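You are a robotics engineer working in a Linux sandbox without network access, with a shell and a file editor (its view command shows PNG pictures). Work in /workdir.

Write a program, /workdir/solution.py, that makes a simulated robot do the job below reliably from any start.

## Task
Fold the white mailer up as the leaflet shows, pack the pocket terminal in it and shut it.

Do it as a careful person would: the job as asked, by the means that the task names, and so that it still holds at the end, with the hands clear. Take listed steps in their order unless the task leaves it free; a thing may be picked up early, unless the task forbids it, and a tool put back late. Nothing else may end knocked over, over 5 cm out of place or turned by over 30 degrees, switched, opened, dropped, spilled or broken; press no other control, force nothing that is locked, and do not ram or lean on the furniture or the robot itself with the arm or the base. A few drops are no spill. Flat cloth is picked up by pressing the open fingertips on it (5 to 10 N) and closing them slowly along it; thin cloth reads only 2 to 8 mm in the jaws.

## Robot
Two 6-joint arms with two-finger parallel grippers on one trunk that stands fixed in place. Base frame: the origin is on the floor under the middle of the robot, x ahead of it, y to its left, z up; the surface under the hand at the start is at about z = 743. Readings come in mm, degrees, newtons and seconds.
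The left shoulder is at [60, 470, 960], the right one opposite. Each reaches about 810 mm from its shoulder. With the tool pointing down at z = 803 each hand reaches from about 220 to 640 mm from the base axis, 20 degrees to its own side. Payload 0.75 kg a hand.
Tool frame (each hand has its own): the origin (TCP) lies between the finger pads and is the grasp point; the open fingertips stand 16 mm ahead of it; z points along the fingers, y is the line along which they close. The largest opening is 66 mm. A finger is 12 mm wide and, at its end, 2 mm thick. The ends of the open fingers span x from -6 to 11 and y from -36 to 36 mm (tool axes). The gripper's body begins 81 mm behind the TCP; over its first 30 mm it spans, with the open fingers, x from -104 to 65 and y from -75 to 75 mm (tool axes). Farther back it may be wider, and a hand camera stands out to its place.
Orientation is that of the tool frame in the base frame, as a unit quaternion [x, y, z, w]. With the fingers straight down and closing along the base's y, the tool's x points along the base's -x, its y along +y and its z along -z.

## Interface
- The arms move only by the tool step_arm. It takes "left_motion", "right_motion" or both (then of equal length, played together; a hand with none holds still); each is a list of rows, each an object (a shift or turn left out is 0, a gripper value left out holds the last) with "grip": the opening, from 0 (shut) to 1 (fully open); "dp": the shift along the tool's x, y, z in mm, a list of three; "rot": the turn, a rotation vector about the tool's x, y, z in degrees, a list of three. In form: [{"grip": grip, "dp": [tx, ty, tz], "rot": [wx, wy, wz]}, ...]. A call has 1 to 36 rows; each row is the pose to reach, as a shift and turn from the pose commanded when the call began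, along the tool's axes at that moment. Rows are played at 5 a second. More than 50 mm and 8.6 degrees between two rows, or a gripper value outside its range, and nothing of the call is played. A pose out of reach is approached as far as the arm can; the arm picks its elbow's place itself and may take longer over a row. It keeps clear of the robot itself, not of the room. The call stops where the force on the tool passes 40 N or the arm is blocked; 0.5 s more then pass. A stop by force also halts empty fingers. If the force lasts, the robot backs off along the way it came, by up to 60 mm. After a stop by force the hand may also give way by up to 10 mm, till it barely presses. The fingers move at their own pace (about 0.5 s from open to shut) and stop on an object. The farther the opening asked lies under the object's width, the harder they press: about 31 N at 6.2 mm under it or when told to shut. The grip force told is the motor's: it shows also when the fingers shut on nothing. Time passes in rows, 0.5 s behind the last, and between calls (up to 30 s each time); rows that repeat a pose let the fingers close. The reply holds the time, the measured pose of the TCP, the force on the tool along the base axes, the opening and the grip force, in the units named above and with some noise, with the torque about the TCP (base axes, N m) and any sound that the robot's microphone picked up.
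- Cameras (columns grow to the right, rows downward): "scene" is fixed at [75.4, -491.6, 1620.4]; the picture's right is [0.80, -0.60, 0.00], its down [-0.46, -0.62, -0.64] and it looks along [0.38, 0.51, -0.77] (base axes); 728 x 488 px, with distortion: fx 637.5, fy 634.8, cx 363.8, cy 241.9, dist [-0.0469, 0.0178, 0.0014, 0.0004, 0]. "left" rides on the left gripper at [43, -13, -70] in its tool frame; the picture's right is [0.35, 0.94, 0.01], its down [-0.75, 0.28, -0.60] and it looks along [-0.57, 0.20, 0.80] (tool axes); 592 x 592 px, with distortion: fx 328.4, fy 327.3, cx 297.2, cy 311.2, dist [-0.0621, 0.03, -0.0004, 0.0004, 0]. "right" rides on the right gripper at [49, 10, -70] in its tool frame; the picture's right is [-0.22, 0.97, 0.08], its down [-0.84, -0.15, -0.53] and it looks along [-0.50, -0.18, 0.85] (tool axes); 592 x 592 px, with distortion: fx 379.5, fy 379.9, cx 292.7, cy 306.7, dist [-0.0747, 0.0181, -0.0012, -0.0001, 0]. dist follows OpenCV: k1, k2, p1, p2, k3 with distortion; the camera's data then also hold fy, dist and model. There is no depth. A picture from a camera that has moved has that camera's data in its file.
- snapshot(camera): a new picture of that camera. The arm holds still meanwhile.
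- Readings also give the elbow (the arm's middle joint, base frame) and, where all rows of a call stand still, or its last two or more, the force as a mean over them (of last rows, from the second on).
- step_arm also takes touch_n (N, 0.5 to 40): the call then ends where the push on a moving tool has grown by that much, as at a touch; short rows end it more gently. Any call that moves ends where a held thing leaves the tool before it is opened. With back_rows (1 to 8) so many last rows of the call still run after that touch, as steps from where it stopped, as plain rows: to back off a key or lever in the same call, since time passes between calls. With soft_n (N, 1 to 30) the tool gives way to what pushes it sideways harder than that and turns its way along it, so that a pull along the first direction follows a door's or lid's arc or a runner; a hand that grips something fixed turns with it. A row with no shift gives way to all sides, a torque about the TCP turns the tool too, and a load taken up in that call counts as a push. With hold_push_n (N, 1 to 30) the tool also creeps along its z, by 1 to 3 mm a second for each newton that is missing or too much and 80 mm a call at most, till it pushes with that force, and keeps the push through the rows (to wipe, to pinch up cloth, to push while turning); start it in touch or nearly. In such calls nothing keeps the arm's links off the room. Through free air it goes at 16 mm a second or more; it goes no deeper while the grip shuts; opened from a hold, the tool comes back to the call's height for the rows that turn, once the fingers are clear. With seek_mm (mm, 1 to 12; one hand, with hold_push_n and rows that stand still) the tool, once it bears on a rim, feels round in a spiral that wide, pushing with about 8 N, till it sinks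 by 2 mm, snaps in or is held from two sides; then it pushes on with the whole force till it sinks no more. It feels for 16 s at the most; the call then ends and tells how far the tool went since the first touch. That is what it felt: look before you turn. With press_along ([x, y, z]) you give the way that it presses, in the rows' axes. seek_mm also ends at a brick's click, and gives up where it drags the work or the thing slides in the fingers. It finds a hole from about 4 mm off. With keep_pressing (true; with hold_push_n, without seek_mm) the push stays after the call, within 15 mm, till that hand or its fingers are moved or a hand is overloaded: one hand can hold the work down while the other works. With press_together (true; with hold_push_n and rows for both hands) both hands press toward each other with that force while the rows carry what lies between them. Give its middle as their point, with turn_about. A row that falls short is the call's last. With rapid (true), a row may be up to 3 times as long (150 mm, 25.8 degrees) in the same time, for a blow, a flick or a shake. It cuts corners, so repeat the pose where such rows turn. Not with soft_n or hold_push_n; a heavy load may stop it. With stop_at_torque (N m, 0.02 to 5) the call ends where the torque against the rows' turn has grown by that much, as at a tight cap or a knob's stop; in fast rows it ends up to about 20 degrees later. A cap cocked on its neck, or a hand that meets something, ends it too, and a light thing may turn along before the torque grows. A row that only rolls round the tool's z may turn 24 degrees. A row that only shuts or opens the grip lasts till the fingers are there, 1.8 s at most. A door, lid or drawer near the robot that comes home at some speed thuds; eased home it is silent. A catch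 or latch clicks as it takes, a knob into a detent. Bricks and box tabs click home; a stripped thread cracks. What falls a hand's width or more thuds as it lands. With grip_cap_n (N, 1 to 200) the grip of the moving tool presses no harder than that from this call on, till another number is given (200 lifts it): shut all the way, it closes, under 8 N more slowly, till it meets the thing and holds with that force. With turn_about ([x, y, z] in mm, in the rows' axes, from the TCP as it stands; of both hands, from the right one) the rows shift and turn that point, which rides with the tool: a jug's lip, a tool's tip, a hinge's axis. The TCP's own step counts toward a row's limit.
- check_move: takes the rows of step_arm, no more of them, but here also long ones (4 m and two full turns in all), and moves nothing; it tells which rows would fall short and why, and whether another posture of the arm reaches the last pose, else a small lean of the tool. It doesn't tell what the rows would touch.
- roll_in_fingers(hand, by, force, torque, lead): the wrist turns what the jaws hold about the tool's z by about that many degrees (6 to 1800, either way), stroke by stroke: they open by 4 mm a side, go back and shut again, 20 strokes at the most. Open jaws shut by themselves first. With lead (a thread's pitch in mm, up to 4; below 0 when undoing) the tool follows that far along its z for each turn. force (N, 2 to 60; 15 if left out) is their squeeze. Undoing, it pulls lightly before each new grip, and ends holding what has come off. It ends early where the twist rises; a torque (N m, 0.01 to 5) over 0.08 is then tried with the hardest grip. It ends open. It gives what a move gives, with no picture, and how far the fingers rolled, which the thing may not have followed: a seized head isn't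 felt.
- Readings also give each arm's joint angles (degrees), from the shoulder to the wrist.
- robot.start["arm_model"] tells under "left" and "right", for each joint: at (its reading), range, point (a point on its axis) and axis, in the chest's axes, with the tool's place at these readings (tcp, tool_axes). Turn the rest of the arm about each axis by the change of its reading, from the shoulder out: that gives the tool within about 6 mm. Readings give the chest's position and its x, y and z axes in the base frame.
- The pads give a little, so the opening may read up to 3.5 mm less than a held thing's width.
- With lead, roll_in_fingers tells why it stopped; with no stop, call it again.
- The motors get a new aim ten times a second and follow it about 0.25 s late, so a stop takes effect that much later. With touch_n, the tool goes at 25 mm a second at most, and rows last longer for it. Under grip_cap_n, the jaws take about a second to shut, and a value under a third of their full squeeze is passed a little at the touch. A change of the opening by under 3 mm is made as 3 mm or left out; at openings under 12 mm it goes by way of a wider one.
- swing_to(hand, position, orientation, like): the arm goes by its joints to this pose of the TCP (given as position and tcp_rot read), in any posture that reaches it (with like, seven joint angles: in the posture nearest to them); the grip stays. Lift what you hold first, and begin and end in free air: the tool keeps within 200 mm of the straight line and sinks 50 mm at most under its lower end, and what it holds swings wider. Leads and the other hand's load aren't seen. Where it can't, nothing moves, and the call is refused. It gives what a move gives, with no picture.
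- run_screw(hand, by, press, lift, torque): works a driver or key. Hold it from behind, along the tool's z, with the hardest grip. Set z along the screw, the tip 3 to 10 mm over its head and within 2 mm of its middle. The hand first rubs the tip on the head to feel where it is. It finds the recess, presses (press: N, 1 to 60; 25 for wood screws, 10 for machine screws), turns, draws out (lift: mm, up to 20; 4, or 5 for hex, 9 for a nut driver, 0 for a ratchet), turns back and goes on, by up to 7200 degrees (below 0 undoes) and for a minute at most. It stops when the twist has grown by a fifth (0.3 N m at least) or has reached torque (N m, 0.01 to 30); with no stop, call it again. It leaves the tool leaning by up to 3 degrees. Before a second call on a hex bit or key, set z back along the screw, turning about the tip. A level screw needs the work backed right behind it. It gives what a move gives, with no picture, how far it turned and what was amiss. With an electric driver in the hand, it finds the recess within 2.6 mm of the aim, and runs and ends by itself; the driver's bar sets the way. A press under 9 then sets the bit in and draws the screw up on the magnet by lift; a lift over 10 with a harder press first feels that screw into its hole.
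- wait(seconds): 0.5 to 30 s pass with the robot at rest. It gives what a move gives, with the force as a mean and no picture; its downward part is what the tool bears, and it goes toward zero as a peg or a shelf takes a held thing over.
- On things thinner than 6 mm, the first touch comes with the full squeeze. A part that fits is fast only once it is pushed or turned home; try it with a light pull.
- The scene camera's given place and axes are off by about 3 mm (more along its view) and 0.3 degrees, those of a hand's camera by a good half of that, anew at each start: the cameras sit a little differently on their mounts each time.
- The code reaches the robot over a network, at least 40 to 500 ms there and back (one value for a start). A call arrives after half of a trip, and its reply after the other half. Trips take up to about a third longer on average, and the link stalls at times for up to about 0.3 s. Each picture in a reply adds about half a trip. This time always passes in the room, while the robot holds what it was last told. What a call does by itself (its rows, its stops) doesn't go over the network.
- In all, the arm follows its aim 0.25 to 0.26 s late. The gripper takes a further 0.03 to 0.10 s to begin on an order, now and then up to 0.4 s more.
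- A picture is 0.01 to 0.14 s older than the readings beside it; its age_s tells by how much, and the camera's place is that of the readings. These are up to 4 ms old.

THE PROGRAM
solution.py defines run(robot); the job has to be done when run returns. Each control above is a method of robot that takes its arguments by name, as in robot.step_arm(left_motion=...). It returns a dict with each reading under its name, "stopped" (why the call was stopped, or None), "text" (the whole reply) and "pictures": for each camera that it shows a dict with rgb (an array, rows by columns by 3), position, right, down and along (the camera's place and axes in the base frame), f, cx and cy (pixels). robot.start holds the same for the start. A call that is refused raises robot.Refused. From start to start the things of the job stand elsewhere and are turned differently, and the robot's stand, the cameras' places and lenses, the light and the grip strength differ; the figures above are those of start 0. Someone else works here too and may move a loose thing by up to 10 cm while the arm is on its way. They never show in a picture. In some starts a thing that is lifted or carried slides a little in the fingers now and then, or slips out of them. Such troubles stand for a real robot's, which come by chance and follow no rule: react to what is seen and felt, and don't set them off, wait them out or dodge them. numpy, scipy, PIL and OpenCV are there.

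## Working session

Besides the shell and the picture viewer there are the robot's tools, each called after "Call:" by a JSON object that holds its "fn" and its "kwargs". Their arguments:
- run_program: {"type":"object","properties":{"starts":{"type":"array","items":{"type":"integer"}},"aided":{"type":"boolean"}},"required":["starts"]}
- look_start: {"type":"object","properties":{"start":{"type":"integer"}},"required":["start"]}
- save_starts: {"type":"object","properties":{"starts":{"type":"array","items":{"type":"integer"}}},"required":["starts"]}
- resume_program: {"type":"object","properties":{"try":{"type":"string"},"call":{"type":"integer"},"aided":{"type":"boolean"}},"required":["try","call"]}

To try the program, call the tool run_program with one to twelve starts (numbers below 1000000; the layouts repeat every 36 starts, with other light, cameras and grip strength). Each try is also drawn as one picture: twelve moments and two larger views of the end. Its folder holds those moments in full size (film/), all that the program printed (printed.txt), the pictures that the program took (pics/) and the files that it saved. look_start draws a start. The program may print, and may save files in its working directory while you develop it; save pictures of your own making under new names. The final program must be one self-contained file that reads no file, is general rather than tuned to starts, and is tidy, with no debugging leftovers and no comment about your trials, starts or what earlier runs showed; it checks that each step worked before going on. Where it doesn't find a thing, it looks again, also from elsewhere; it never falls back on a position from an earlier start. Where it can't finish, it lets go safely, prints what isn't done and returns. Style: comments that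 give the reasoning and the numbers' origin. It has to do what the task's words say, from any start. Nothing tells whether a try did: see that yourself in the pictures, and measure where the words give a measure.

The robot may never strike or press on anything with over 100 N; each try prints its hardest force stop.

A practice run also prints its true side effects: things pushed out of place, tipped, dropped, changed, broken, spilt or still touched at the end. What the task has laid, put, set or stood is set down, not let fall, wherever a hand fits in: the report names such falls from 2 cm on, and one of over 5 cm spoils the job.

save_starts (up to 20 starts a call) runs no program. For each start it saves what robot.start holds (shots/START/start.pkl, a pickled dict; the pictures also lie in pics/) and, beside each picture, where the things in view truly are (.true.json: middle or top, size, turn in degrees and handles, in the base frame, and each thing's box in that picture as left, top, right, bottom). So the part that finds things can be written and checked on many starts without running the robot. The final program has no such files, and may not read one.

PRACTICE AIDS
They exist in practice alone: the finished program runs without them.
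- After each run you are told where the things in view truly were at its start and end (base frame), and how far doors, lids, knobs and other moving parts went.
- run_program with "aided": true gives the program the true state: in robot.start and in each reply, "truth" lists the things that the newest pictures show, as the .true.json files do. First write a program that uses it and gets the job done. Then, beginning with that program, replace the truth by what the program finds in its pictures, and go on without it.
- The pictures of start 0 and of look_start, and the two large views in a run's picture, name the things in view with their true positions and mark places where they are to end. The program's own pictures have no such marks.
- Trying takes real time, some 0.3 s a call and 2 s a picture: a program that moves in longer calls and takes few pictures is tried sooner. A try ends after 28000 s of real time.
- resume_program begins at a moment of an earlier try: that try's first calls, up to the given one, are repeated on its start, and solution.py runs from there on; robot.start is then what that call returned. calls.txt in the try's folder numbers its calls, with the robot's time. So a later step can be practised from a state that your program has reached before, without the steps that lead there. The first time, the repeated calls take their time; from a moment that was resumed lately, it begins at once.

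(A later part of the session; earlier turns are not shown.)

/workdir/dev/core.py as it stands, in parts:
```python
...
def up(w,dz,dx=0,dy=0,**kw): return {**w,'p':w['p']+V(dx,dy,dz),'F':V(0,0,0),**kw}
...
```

View /workdir/pics/m.png

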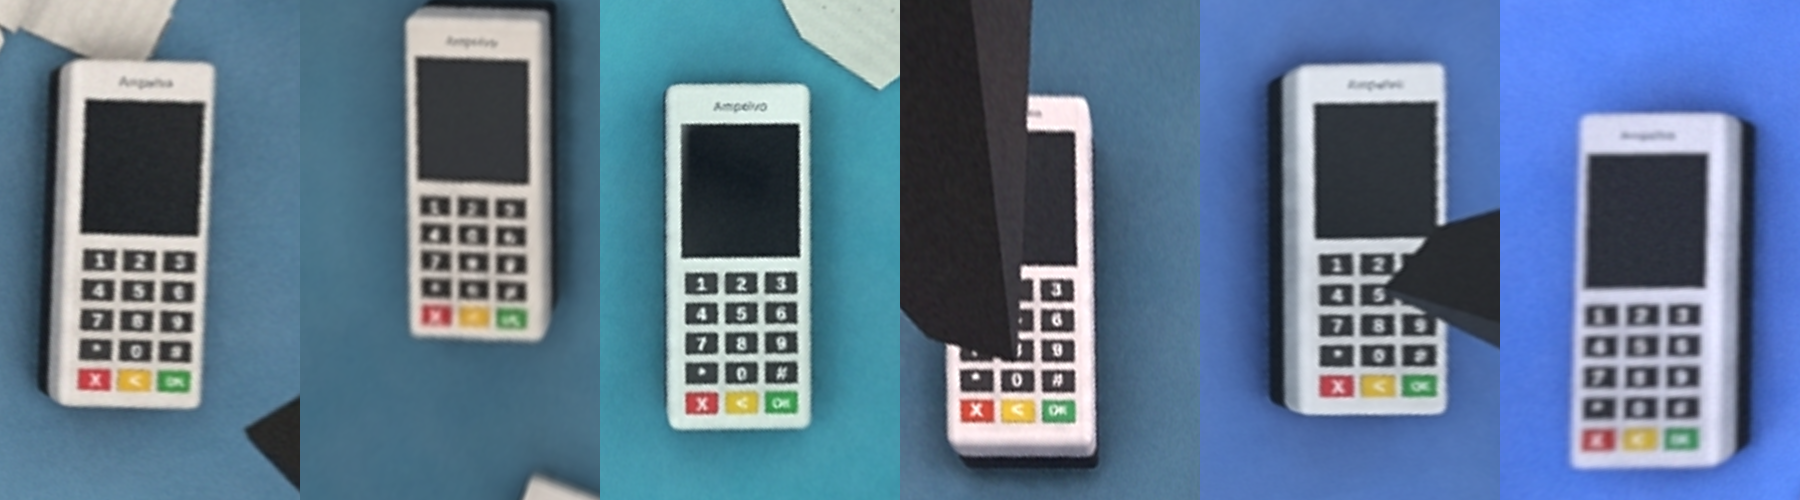

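```bash
cd /workdir && ls runs/019_start0/pics | head -8; ls runs/012_start0/pics | head -5; df -h . | tail -1; du -sh runs; mkdir -p src && cat > src/a_base.py <<'EOF'
"""Fold the white mailer as its leaflet shows, pack the pocket terminal and shut the lid.

Units are mm, degrees and newtons. Most places are given in the mailer's frame: the origin is on
the table under the middle of its floor, x runs to the right along it, y towards the lid, z up.
"""
from collections import namedtuple

import cv2
import numpy as np
from scipy.ndimage import map_coordinates
from scipy.optimize import least_squares
from scipy.spatial.transform import Rotation

LEFT, RIGHT = -1, 1  # a hand, and the sign of the mailer's x on that hand's side
FRONT, BACK = -1, 1  # a long wall, and the sign of the mailer's y there
SIDES = (LEFT, RIGHT)


class Setback(Exception):
    """A step went wrong in a way that a new look and a new attempt may mend."""


# ---------------------------------------------------------------------------------- geometry

def vec(*values):
    return np.array(values, float)


def unit(v):
    return np.asarray(v, float) / np.linalg.norm(v)


def cos(angle):
    return np.cos(np.radians(angle))


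def sin(angle):
    return np.sin(np.radians(angle))


def atan2(y, x):
    return np.degrees(np.arctan2(y, x))


def acos(x):
    return np.degrees(np.arccos(np.clip(x, -1, 1)))


def wrap(angle):
    return (angle + 180) % 360 - 180


def rot(x=0., y=0., z=0.):
    """The rotation matrix of a rotation vector."""
    return cv2.Rodrigues(np.radians(vec(x, y, z)))[0]


def rotvec(matrix):
    return np.degrees(Rotation.from_matrix(matrix[:3, :3]).as_rotvec())


def pose(turn=np.eye(3), place=(0, 0, 0)):
    frame = np.eye(4)
    frame[:3, :3], frame[:3, 3] = turn, place
    return frame


def shift(*place):
    return pose(place=place)


def planar(x, y, yaw, z=0.):
    return pose(rot(z=yaw), (x, y, z))


def nudge(six):
    """The pose of a rotation vector and a shift; difference() is its inverse."""
    return pose(rot(*six[:3]), six[3:])


def difference(a, b):
    step = inverse(a) @ b
    return np.r_[rotvec(step), step[:3, 3]]


def inverse(frame):
    return pose(frame[:3, :3].T, -frame[:3, :3].T @ frame[:3, 3])


def apply(frame, points):
    return np.asarray(points, float) @ frame[:3, :3].T + frame[:3, 3]


def lean(angle, towards=0.):
    """The direction from fingertips to wrist of a hand that leans towards an azimuth."""
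    return vec(sin(angle) * cos(towards), sin(angle) * sin(towards), cos(angle))


# -------------------------------------------------------------------------------------- arms

# A place for a hand: the pose of the point midway between its fingertips (base frame), the
# opening in mm, the force that it is to exert, and the least number of rows to get there.
Aim = namedtuple('Aim', 'pose opening force rows')

OPEN = 66.
TIP = shift(3, 0, 16)  # from the TCP to the middle of the fingertips


def moved(aim, x=0., y=0., z=0., **changes):
    """The same aim without force, shifted along the base axes."""
    return aim._replace(**{'pose': shift(x, y, z) @ aim.pose, 'force': np.zeros(3), 'rows': 1,
                           **changes})


class Arm:
    """One arm's kinematics, the errors of its readings, and the give of its joints."""

    # Link lengths, as they follow from arm_model.
    ELBOW, FOREARM, HAND = vec(59.55, 0, 300), 300., 199.75
    LOWEST, HIGHEST = vec(-175, -104, 14, -175, -105, -175), vec(175, 70, 178, 175, 126, 175)
    # A joint comes to rest short of its order by DEADBAND degrees, sags by SAG degrees for each
    # N m of the arm's own weight, and gives SOFTNESS degrees for each N m from outside.
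    DEADBAND = vec(.3, .68, .5, .2, .2, .35)
    SAG = vec(0, .14, .14, .1, .1, 0)
    SOFTNESS = vec(.55, .19, .25, .8, .5, 1.3)
    # Likely sizes of what the readings miss: the six joints' zeros, their bending for each N m,
    # and the turn and shift of the camera on its mount.
    ERROR_SIZE = vec(1, 1, 1, 3, 3, 3, .001, .1, .1, .3, .3, .001, .2, .2, .2, 1.5, 1.5, 1.5)

    def __init__(self, side, start):
        self.name = 'left' if side == LEFT else 'right'
        self.shoulder = vec(60, -470 * side, 960)
        self.signs = vec(side, 1, 1, side, 1, side)  # the left arm's readings are mirrored
        self.error = np.zeros(18)
        self.read(start)
        self.forget_orders()

    def read(self, reply):
        def reading(key):
            return np.array(reply[f'{self.name}_{key}'], float)
        tool = pose(Rotation.from_quat(reading('tcp_rot')).as_matrix(), reading('position'))
        self.q = self.solve(tool, np.delete(reading('joint angles'), 2) * self.signs)
        self.force = reading('contact_force')
        self.width, self.squeeze = float(reading('width')), float(reading('grasp_force'))

    def forget_orders(self, opening=OPEN):
        """At the start and after a stop, the robot takes the measured pose as the ordered one."""
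        self.order, self.planned, self.sense = self.tool(self.q), self.q, np.zeros(6)
        self.aim = Aim(self.tip(), opening, np.zeros(3), 1)

    def chain(self, q):
        """The TCP's pose, and a point and the direction of each joint's axis."""
        waist = rot(z=q[0])
        fore = waist @ rot(y=q[1] + q[2])
        rolled = fore @ rot(z=q[3])
        hand = rolled @ rot(y=q[4]) @ rot(z=q[5])
        elbow = self.shoulder + waist @ rot(y=q[1]) @ self.ELBOW
        wrist = elbow + fore[:, 2] * self.FOREARM
        return (pose(hand, wrist + hand[:, 2] * self.HAND),
                np.array([self.shoulder, self.shoulder, elbow, wrist, wrist, wrist]),
                np.array([waist[:, 2], waist[:, 1], waist[:, 1], fore[:, 2], rolled[:, 1],
                          hand[:, 2]]))

    def tool(self, q):
        return self.chain(q)[0]

    def solve(self, tool, near=None):
        """The joint angles for a TCP pose; of the wrist's two postures, the one nearer `near`."""
        x, y, z = tool[:3, 3] - tool[:3, 2] * self.HAND - self.shoulder
        span, upper = np.linalg.norm([x, y, z]), np.linalg.norm(self.ELBOW)
        crank = atan2(self.ELBOW[0], self.ELBOW[2])
        waist = atan2(y, x)
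        lift = (atan2(np.hypot(x, y), z) - crank
                - acos((upper ** 2 + span ** 2 - self.FOREARM ** 2) / (2 * upper * span)))
        elbow = 180 + crank - acos((upper ** 2 + self.FOREARM ** 2 - span ** 2)
                                   / (2 * upper * self.FOREARM))
        m = (rot(z=waist) @ rot(y=lift + elbow)).T @ tool[:3, :3]
        q = vec(waist, lift, elbow, atan2(m[1, 2], m[0, 2]), acos(m[2, 2]),
                atan2(m[2, 1], -m[2, 0]))
        flipped = wrap(q * [1, 1, 1, 1, -1, 1] + [0, 0, 0, 180, 0, 180])
        if near is not None and abs(wrap(flipped - near)).sum() < abs(wrap(q - near)).sum():
            return flipped
        return q

    def weight(self, q):
        """The torques (N m) of the upper arm, the forearm and the hand, about 0.8 kg each."""
        tool, points, axes = self.chain(q)
        torque = np.zeros(6)
        for joints, mass, middle in ((2, .8, points[1] * .3 + points[2] * .7),
                                     (3, .75, points[2] * .4 + points[3] * .6),
                                     (6, .8, apply(tool, (0, 0, -130)))):
            arm = middle - points[:joints]
            torque[:joints] -= (axes[:joints, 0] * arm[:, 1] - axes[:joints, 1] * arm[:, 0]) * mass
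        return torque * 9.81e-3

    def true_tool(self, q, error=None):
        error = self.error if error is None else error
        return self.tool(q + error[:6] + error[6:12] * self.weight(q))

    def tip(self):
        return self.true_tool(self.q) @ TIP

    def joints(self, tip, near=None):
        """What the joints have to read for the fingertips to be truly at this pose."""
        q = self.solve(tip @ inverse(TIP), near)
        return q - self.error[:6] - self.error[6:12] * self.weight(q)

    def allows(self, q, margin=1.):
        return bool(np.all(q > self.LOWEST + margin) and np.all(q < self.HIGHEST - margin))

    def reaches(self, aim, margin=6.):
        return self.allows(self.joints(aim.pose), margin)

    def order_for(self, aim, q):
        """The pose to order so that the soft joints end at q and exert the aim's force."""
        self.sense = np.clip(self.sense + (q - self.planned) / .12, -1, 1)
        self.planned = q
        tool, points, axes = self.chain(q)
        load = np.cross(axes, (tool @ TIP)[:3, 3] - points) @ aim.force / 1000
        return self.tool(q + self.DEADBAND * self.sense - self.SAG * self.weight(q)
                         + self.SOFTNESS * load)

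    def route(self, aims):
        """Straight pieces from the last aim through these, in rows of 40 mm and 8 degrees."""
        rows, last, q = [], self.aim, self.planned
        for aim in aims:
            step = difference(last.pose, aim.pose)
            count = int(np.ceil(max(aim.rows, np.linalg.norm(step[:3]) / 8,
                                    np.linalg.norm(step[3:]) / 40)))
            for share in np.arange(1, count + 1) / count:
                row = Aim(last.pose @ nudge(step * share), aim.opening,
                          last.force + (aim.force - last.force) * share, 1)
                q = self.joints(row.pose, q)
                if not self.allows(q):
                    raise Setback(f'a place is out of the {self.name} arm\'s reach')
                rows.append((row, q))
            last = aim
        return rows


class Rig:
    """The robot's controls, in terms of aims."""

    def __init__(self, robot):
        self.robot = robot
        self.arms = {side: Arm(side, robot.start) for side in SIDES}
        self.heard = ''

    def call(self, control, **arguments):
        try:
            reply = getattr(self.robot, control)(**arguments)
        except self.robot.Refused as refusal:
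            raise Setback(f'{control} was refused: {refusal}')
        if 'left_position' in reply:
            self.heard = reply['text']
            for arm in self.arms.values():
                arm.read(reply)
        return reply

    def swing(self, side, aim):
        """Go through free air by the joints, always to the same posture of the wrist."""
        arm = self.arms[side]
        q = arm.joints(aim.pose)
        order = arm.order_for(aim, q)
        reply = self.call('swing_to', hand=arm.name, position=order[:3, 3].tolist(),
                          orientation=Rotation.from_matrix(order[:3, :3]).as_quat().tolist(),
                          like=np.insert(q * arm.signs, 2, 0).tolist())
        arm.order, arm.aim = order, moved(aim, opening=arm.aim.opening)
        self.heed_stop(reply, [arm])

    def move(self, side, *aims, **options):
        self.move_both({side: aims}, **options)

    def move_both(self, aims, **options):
        """Play each named hand's aims; the hands start together."""
        routes = {self.arms[side]: self.arms[side].route(aims[side]) for side in aims}
        orders = {arm: [arm.order] + [arm.order_for(*row) for row in route]
                  for arm, route in routes.items()}
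        # The allowances for friction and force lengthen a row, so split any that passes the
        # robot's limit of 50 mm and 8.6 degrees.
        rows = {arm: [] for arm in routes}
        for k in range(max(map(len, routes.values()))):
            pieces = {}
            for arm, route in routes.items():
                begin, end = orders[arm][min(k, len(route))], orders[arm][min(k + 1, len(route))]
                pieces[arm] = begin, difference(begin, end), route[min(k, len(route) - 1)][0]
            count = 1 + int(max(max(np.linalg.norm(step[:3]) / 8.5, np.linalg.norm(step[3:]) / 49)
                                for _, step, _ in pieces.values()))
            for arm, (begin, step, aim) in pieces.items():
                rows[arm] += [(begin @ nudge(step * (j + 1) / count), aim) for j in range(count)]
        for first in range(0, max(map(len, rows.values())), 36):
            motions = {}
            for arm in rows:
                part = rows[arm][first:first + 36]
                steps = [(difference(arm.order, order), aim) for order, aim in part]
                motions[arm.name + '_motion'] = [
                    {'rot': step[:3].tolist(), 'dp': step[3:].tolist(),
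                     'grip': float(aim.opening / OPEN)} for step, aim in steps]
                arm.order, arm.aim = part[-1]
            self.heed_stop(self.call('step_arm', **motions, **options), rows)

    @staticmethod
    def heed_stop(reply, arms):
        if reply['stopped']:
            for arm in arms:
                arm.forget_orders(arm.aim.opening)
            raise Setback(f'the arm was stopped: {reply["stopped"]}')

    def picture(self, side=None):
        """A new view from a hand's camera, or from the scene's."""
        arm = self.arms.get(side)
        name = arm.name if arm else 'scene'
        return View(self.call('snapshot', camera=name)['pictures'][name], arm)
EOF
cat > src/b_mailer.py <<'EOF'


# -------------------------------------------------------------------------------- the mailer

CARD = 1.6  # the board's thickness

# A panel of the blank: its parent, and its convex outline, of which the first edge is the crease.
Panel = namedtuple('Panel', 'parent outline')


def cut_blank():
    """The blank's panels, parents first; the sizes are measured on pictures of it."""
    def across(*half):
        return np.array([(-half[0][0], half[0][1]), *half, *[(-x, y) for x, y in half[:0:-1]]])

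    panels = {'floor': Panel(None, across((95.8, -56), (95.8, 56))),
              ('wall', FRONT): Panel('floor', across((93.4, -56), (93.4, -107.5))),
              ('wall', BACK): Panel('floor', across((93.4, 56), (93.4, 108.1))),
              'lid': Panel(('wall', BACK), across((87.6, 108.1), (87.6, 217.7))),
              'flap': Panel('lid', across((83.5, 217.7), (83.5, 243), (81.8, 251.4), (77, 258.5),
                                          (70, 263.3), (61.5, 265)))}
    ear = [(93.4, 106.5), (93.4, 58), (142, 58), (145.4, 62), (145.4, 91), (122, 104.5)]
    for side in SIDES:
        for name, parent, outline in (
                ('outer', 'floor', [(95.8, 57), (95.8, -57), (147.8, -57), (147.8, 57)]),
                ('top', ('outer', side), [(147.8, 54), (147.8, -54), (152.6, -54), (152.6, 54)]),
                ('inner', ('top', side), [(152.6, 54), (152.6, -54), (203.5, -51), (203.5, 51)]),
                ('wing', 'lid', [(87.6, 213.4), (87.6, 110.5), (100, 113.5), (112, 124),
                                 (123, 139), (132, 156), (132, 197.3)])):
            panels[name, side] = Panel(parent, np.array(outline) * [side, 1])
        for end in (FRONT, BACK):
            panels['ear', side, end] = Panel(('wall', end), np.array(ear) * [side, end])
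    return panels


PANELS = cut_blank()
NAMES = list(PANELS)


def borders(outline):
    """For each edge (a, b, c) such that a x + b y + c is the distance outside of it."""
    along = np.roll(outline, -1, 0) - outline
    normal = along[:, ::-1] * [1, -1] / np.linalg.norm(along, axis=1)[:, None]
    normal *= np.sign(normal[0] @ (outline[0] - outline.mean(0)))
    return np.c_[normal, -(normal * outline).sum(1)]


BORDERS = [borders(panel.outline) for panel in PANELS.values()]


def outside(index, points):
    """How far points of the flat blank lie outside of one panel; below 0 is inside."""
    return (points[..., :2] @ BORDERS[index][:, :2].T + BORDERS[index][:, 2]).max(-1)


def off_blank(points):
    return np.min([outside(index, points) for index in range(len(NAMES))], axis=0)


def grid(xs, ys, z=0.):
    x, y = np.meshgrid(xs, ys)
    return np.stack([x, y, np.full(x.shape, float(z))], -1)


def sample_edges(spacing=5):
    """Points on all cut edges and creases: place, outward normal, panel, and if it is a crease."""
    rows = []
    for index, panel in enumerate(PANELS.values()):
        children = [k for k, other in enumerate(PANELS.values()) if other.parent == NAMES[index]]
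        for edge, (a, b) in enumerate(zip(panel.outline, np.roll(panel.outline, -1, 0))):
            count = max(1, round(np.linalg.norm(b - a) / spacing))
            for point in a + np.outer((np.arange(count) + .5) / count, b - a):
                thumb_notch = abs(point[0]) < 11 and point[1] < -100
                tab = abs(point[0]) > 203 and abs(abs(point[1]) - 30) < 11
                if not (thumb_notch or tab or any(outside(k, point) < .1 for k in children)):
                    rows.append([*point, CARD / 2, *BORDERS[index][edge, :2], 0, index, edge == 0])
    rows = np.array(rows)
    return rows[:, :3], rows[:, 3:6], rows[:, 6].astype(int), rows[:, 7] > 0


def sample_faces(spacing=14):
    """Points spread over the panels, and the panel of each."""
    points = grid(np.arange(-196, 197, spacing), np.arange(-100, 262, spacing), CARD).reshape(-1, 3)
    depth = np.array([outside(index, points) for index in range(len(NAMES))])
    inside = depth.min(0) < -2
    return points[inside], depth.argmin(0)[inside]


EDGE, EDGE_NORMAL, EDGE_PANEL, EDGE_IS_CREASE = sample_edges()
FACE, FACE_PANEL = sample_faces()
RIM = off_blank(EDGE + 5 * EDGE_NORMAL) > 3  # the flat blank's edges that have table beside them


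class Mailer:
    """Where the mailer lies, and how far each crease is folded."""

    def __init__(self, place, table):
        self.place = vec(*place)  # x, y and yaw in the base frame
        self.table = table
        self.fold = dict.fromkeys(NAMES[1:], 0.)

    @property
    def frame(self):
        return planar(*self.place, self.table)

    def panel_frames(self, fold=None):
        """For each panel, the map from the flat blank to its folded place in the mailer's frame."""
        fold, frames = {**self.fold, **(fold or {})}, {'floor': np.eye(4)}
        for index, name in enumerate(NAMES[1:], 1):
            a, b, _ = BORDERS[index][0]
            turn, pivot = rot(-b * fold[name], a * fold[name]), vec(*PANELS[name].outline[0], CARD / 2)
            frames[name] = frames[PANELS[name].parent] @ pose(turn, pivot - turn @ pivot)
        return np.array(list(frames.values()))

    def point(self, name, flat, fold=None):
        """Where a point of the flat blank is, once its panel is folded."""
        return apply(self.panel_frames(fold)[NAMES.index(name)], flat)


def folded(frames, points, panels):
    return np.einsum('nij,nj->ni', frames[panels, :3, :3], points) + frames[panels, :3, 3]


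def placed(places, points, z=0.):
    """The mailer's points in the base frame, for each of many places (x, y, yaw) at once."""
    x, y, yaw = np.atleast_2d(places).T[..., None]
    return np.stack(np.broadcast_arrays(x + cos(yaw) * points[..., 0] - sin(yaw) * points[..., 1],
                                        y + sin(yaw) * points[..., 0] + cos(yaw) * points[..., 1],
                                        z + points[..., 2]), -1)


def unhidden(frames, points, eye):
    """Which points no panel hides from the eye; all is in the mailer's frame."""
    seen = np.ones(len(points), bool)
    for index, frame in enumerate(frames):
        back = inverse(frame)
        near, far = apply(back, eye) - [0, 0, CARD / 2], apply(back, points) - [0, 0, CARD / 2]
        behind = far[:, 2] * np.sign(near[2]) < -1
        crossing = near + (far[behind] - near) * (near[2] / (near[2] - far[behind, 2]))[:, None]
        seen[behind] &= outside(index, crossing) > 0
    return seen
EOF
cat > src/c_vision.py <<'EOF'


# ------------------------------------------------------------------------------------ vision

class View:
    """One picture with its camera, and its pixels sorted into card, table and dark things."""

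    def __init__(self, picture, arm=None):
        self.lens, self.arm = picture, arm
        axes = np.array([picture['right'], picture['down'], picture['along']], float).T
        self.told = pose(Rotation.from_matrix(axes).as_matrix(), picture['position'])
        if arm:
            self.q = arm.q
            self.mount = inverse(arm.tool(arm.q)) @ self.told
        # White things are always in view, and they are the reddest: they set exposure and cast.
        rgb = cv2.GaussianBlur(np.asarray(picture['rgb'], np.float32), (0, 0), .8)
        red = rgb[..., 0]
        self.rgb = rgb / np.median(rgb[red >= np.percentile(red, 90)], axis=0)
        self.red = self.rgb[..., 0]
        # The table is green to blue, the robot nearly black.
        self.table = self.rgb[..., 1:].max(-1) * .85 - self.red > .07
        self.card = (self.red > .45) & ~self.table
        dark = (~self.card & ~self.table).astype(np.uint8)
        self.dark = cv2.dilate(cv2.erode(dark, disc(3)), disc(7)) > 0
        self.evidence = self.card.astype(np.float32) - self.table

    def camera(self, error=None):
        """The camera's true pose, given the errors of its arm's readings."""
        if not self.arm:
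            return self.told
        error = self.arm.error if error is None else error
        return self.arm.true_tool(self.q, error) @ self.mount @ nudge(error[12:])

    def pixels(self, points, camera=None):
        """Columns and rows of points; those beside or behind the lens get a pixel far outside."""
        local = apply(inverse(self.camera() if camera is None else camera), points)
        depth = np.maximum(local[..., 2], 1)
        x, y = local[..., 0] / depth, local[..., 1] / depth
        k1, k2, p1, p2, k3 = self.lens['dist']
        r = x * x + y * y
        radial = 1 + r * (k1 + r * (k2 + r * k3))
        column = self.lens['f'] * (x * radial + 2 * p1 * x * y + p2 * (r + 2 * x * x))
        row = self.lens['fy'] * (y * radial + p1 * (r + 2 * y * y) + 2 * p2 * x * y)
        pixels = np.stack([column + self.lens['cx'], row + self.lens['cy']], -1)
        return np.where(((r < 2.5) & (depth > 1))[..., None], pixels, -999.)

    def from_above(self, image, points):
        """An image of this view, resampled on a grid of points; it is 0 where it has none."""
        return cv2.remap(image.astype(np.float32), self.pixels(points).astype(np.float32), None,
                         cv2.INTER_LINEAR)


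def disc(radius):
    return cv2.getStructuringElement(cv2.MORPH_ELLIPSE, (2 * radius + 1, 2 * radius + 1))


def lookup(image, pixels, beyond=0):
    column, row = np.rint(pixels[..., 0]).astype(int), np.rint(pixels[..., 1]).astype(int)
    inside = (column >= 0) & (row >= 0) & (column < image.shape[1]) & (row < image.shape[0])
    return np.where(inside, image[row * inside, column * inside], beyond)


def best_match(image, points, template, yaws, method):
    """Slide a template, drawn by template(yaw), over a picture from above: score, x, y, yaw."""
    best = (-np.inf, 0, 0, 0)
    for yaw in yaws:
        drawn = template(yaw).astype(np.float32)
        _, score, _, (column, row) = cv2.minMaxLoc(cv2.matchTemplate(image, drawn, method))
        best = max(best, (score, *points[row + len(drawn) // 2, column + len(drawn) // 2, :2], yaw))
    return best[0], vec(*best[1:])


def spot_blank(view, table):
    """Roughly where the flat blank lies in one view, and the share of it that fits there."""
    around = grid(np.arange(-300, 301, 6), np.arange(-300, 301, 6))

    def template(yaw):  # card inside the outline, and table in a band around it
        distance = off_blank(around @ rot(z=yaw))
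        inside, band = distance < 0, (distance > 0) & (distance < 25)
        return (inside / inside.sum() - band / band.sum()) / 2

    points = grid(np.arange(-150, 1000, 6), np.arange(-700, 850, 6), table)
    return best_match(view.from_above(view.evidence, points), points, template,
                      range(-180, 180, 5), cv2.TM_CCORR)


# A camera's pose in the flat blank's frame, with the matrix that turns an error of that pose into
# standard deviations; `rest` numbers the place where the blank lay.
Sighting = namedtuple('Sighting', 'view camera whitener rest')


def sight_blank(view, camera, rest):
    """Fit a camera's pose to the flat blank's rim, beginning at a guess; None if it won't fit."""
    rim, outward = EDGE[RIM] + [0, 0, CARD / 2], EDGE_NORMAL[RIM]
    for reach in (40, 24, 12, 6, 3, 3):  # pixels searched to either side of the expected edge
        pixels = view.pixels(rim, camera)
        along = view.pixels(rim + np.cross(outward, (0, 0, 1)), camera) - pixels
        normal = along[:, ::-1] * [1, -1] / (np.linalg.norm(along, axis=1)[:, None] + 1e-9)
        offsets = np.arange(-reach - 1, reach + 1.1, .5)
        line = pixels[:, None] + normal[:, None] * offsets[:, None]
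        red = map_coordinates(view.red, [line[..., 1], line[..., 0]], order=1, cval=np.nan)
        fall = np.nan_to_num(red[:, :-2] - red[:, 2:])
        fall *= lookup(view.table, line[:, 1:-1] + 5 * normal[:, None])
        peak = np.clip(fall.argmax(1), 1, fall.shape[1] - 2)
        before, at, after = (fall[np.arange(len(peak)), peak + k] for k in (-1, 0, 1))
        between = np.clip((before - after) / (before - 2 * at + after - 1e-9) / 2, -1, 1)
        edge = pixels + normal * (offsets[peak + 1] + between / 2)[:, None]
        found = (at > .06) & ~lookup(view.dark, edge, True)
        if found.sum() < 50:
            return None

        def misses(six):
            miss = view.pixels(rim[found], camera @ nudge(six)) - edge[found]
            return np.r_[(miss * normal[found]).sum(1), six * .002 * reach]
        fit = least_squares(misses, np.zeros(6), loss='cauchy', f_scale=reach / 6)
        camera = camera @ nudge(fit.x)
    if (abs(fit.fun) < 1).sum() < .6 * (~lookup(view.dark, pixels, True)).sum():
        return None
    # Half a pixel for the edges, plus the play of the joints that no calibration takes out.
    spread = np.linalg.inv(fit.jac.T @ fit.jac) * .5 ** 2 + np.diag([.1 ** 2] * 3 + [.4 ** 2] * 3)
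    return Sighting(view, camera, np.linalg.inv(np.linalg.cholesky(spread)), rest)


def calibrate(arms, sightings, table):
    """Fit the arms' errors to all sightings; gives the blank's last place and the table's height.

    The readings are off by several degrees, which is 10 to 20 mm at the fingertips. The blank is
    a large flat target of known shape, so a few views in different postures bring that to 1 mm.
    """
    places = {}
    for sighting in sightings:
        frame = sighting.view.camera() @ inverse(sighting.camera)
        places[sighting.rest] = (frame[0, 3], frame[1, 3], atan2(frame[1, 0], frame[0, 0]))

    def misses(values):
        errors = dict(zip(arms, values[:36].reshape(2, 18)))
        blanks = {rest: planar(*place, values[36])
                  for rest, place in zip(places, values[37:].reshape(-1, 3))}
        return np.concatenate(
            [error / Arm.ERROR_SIZE for error in errors.values()]
            + [s.whitener @ difference(blanks[s.rest] @ s.camera, s.view.camera(errors[s.view.arm]))
               for s in sightings])

    guess = np.concatenate([arm.error for arm in arms] + [[table]] + list(places.values()))
    values = least_squares(misses, guess, x_scale='jac', ftol=1e-3).x
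    for arm, error in zip(arms, values[:36].reshape(2, 18)):
        arm.error = error
    return values[-3:], values[36]


TERMINAL = vec(140, 58, 27)  # length, width, height


def terminal_face(points):
    """The terminal's face as brightness: white with a dark screen and five rows of three keys."""
    def block(x, y, half_x, half_y):
        return np.clip(.5 - np.maximum(abs(x) - half_x, abs(y) - half_y) / 2, 0, 1)
    x, y = points[..., 0], points[..., 1]
    row, column = np.clip(np.rint((x + 34.7) / 12.15), -2, 2), np.clip(np.rint(y / 15.5), -1, 1)
    return (.4 + .6 * block(x, y, *TERMINAL[:2] / 2) - .85 * block(x - 27, y, 27, 23.5)
            - .7 * block(x + 34.7 - 12.15 * row, y - 15.5 * column, 4.3, 6.5))


def spot_terminal(view, top):
    """How well the terminal's face matches at that height (1 at best), and its x, y and yaw."""
    grey = view.rgb.min(-1)

    def search(xs, ys, yaws):
        cell = xs[1] - xs[0]
        span = np.arange(-78, 78.1, cell)
        points, around = grid(xs, ys, top), grid(span, span)
        image = view.from_above(grey - .4, points)
        power = cv2.boxFilter(image * image, -1, (int(90 / cell),) * 2)

        def template(yaw):  # only the face itself counts, whatever lies beside it
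            local = around @ rot(z=yaw)
            inside = (abs(local[..., :2]) < TERMINAL[:2] / 2).all(-1)
            face = (terminal_face(local) - terminal_face(local)[inside].mean()) * inside
            return face / (face ** 2).sum()
        return best_match(image, points, template, yaws, cv2.TM_CCORR)

    _, (x, y, yaw) = search(np.arange(100, 850, 2.), np.arange(-650, 450, 2.), range(-180, 180, 5))
    span = np.arange(-84, 84.1, .5)
    return search(x + span, y + span, yaw + np.arange(-4, 4.1))
EOF
```

```text
000_left.json
000_left.png
000_right.json
000_right.png
000_scene.json
000_scene.png
003_left.json
003_left.png
067_left.json
067_left.png
074_left.json
074_left.png
075_scene.json
/dev/vda        252G  2.0G   80G   3% /
395M	runs
```

```bash
cd /workdir; ls -la . src dev
```

```text
.:
total 48
drwxr-xr-x  8 agent agent 4096 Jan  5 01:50 .
drwxr-xr-x 22 root  root  4096 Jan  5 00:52 ..
drwxr-xr-x  2 agent agent 4096 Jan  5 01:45 dev
drwxr-xr-x  2 agent agent 4096 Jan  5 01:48 pics
drwxr-xr-x 18 agent agent 4096 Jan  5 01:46 runs
drwxr-xr-x 44 agent agent 4096 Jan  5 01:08 shots
-rw-r--r--  1 agent agent 9336 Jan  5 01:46 solution.py
drwxr-xr-x  2 agent agent 4096 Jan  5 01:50 src
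drwxr-xr-x  3 agent agent 4096 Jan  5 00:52 start0

dev:
total 108
drwxr-xr-x 2 agent agent 4096 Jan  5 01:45 .
drwxr-xr-x 8 agent agent 4096 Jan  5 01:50 ..
-rw-r--r-- 1 agent agent  814 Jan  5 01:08 arm.py
-rw-r--r-- 1 agent agent 1626 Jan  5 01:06 cal1.py
-rw-r--r-- 1 agent agent 1161 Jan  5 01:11 cal2.py
-rw-r--r-- 1 agent agent 8510 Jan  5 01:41 core.py
-rw-r--r-- 1 agent agent 1013 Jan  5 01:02 e1.py
-rw-r--r-- 1 agent agent  819 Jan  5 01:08 e2.py
-rw-r--r-- 1 agent agent  689 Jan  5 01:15 e3.py
-rw-r--r-- 1 agent agent 1129 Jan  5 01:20 e4.py
-rw-r--r-- 1 agent agent  458 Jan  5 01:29 e5.py
-rw-r--r-- 1 agent agent  826 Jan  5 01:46 f1.py
-rw-r--r-- 1 agent agent 3504 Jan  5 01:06 flat.py
-rw-r--r-- 1 agent agent 4271 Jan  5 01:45 geo.py
-rw-r--r-- 1 agent agent  466 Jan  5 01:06 kin.py
-rw-r--r-- 1 agent agent  585 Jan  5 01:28 lg.py
-rw-r--r-- 1 agent agent 2502 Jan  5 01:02 lib0.py
-rw-r--r-- 1 agent agent  517 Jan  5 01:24 mk.py
-rw-r--r-- 1 agent agent  796 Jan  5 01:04 mont.py
-rw-r--r-- 1 agent agent  953 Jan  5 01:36 stiff.py
-rw-r--r-- 1 agent agent 1442 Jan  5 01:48 t.py
-rw-r--r-- 1 agent agent 1246 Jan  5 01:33 top.py
-rw-r--r-- 1 agent agent  893 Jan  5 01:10 u.py
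-rw-r--r-- 1 agent agent  846 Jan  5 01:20 v.py

src:
total 44
drwxr-xr-x 2 agent agent  4096 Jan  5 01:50 .
drwxr-xr-x 8 agent agent  4096 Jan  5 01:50 ..
-rw-r--r-- 1 agent agent 12867 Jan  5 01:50 a_base.py
-rw-r--r-- 1 agent agent  6436 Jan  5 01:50 b_mailer.py
-rw-r--r-- 1 agent agent  9331 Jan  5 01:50 c_vision.py
```

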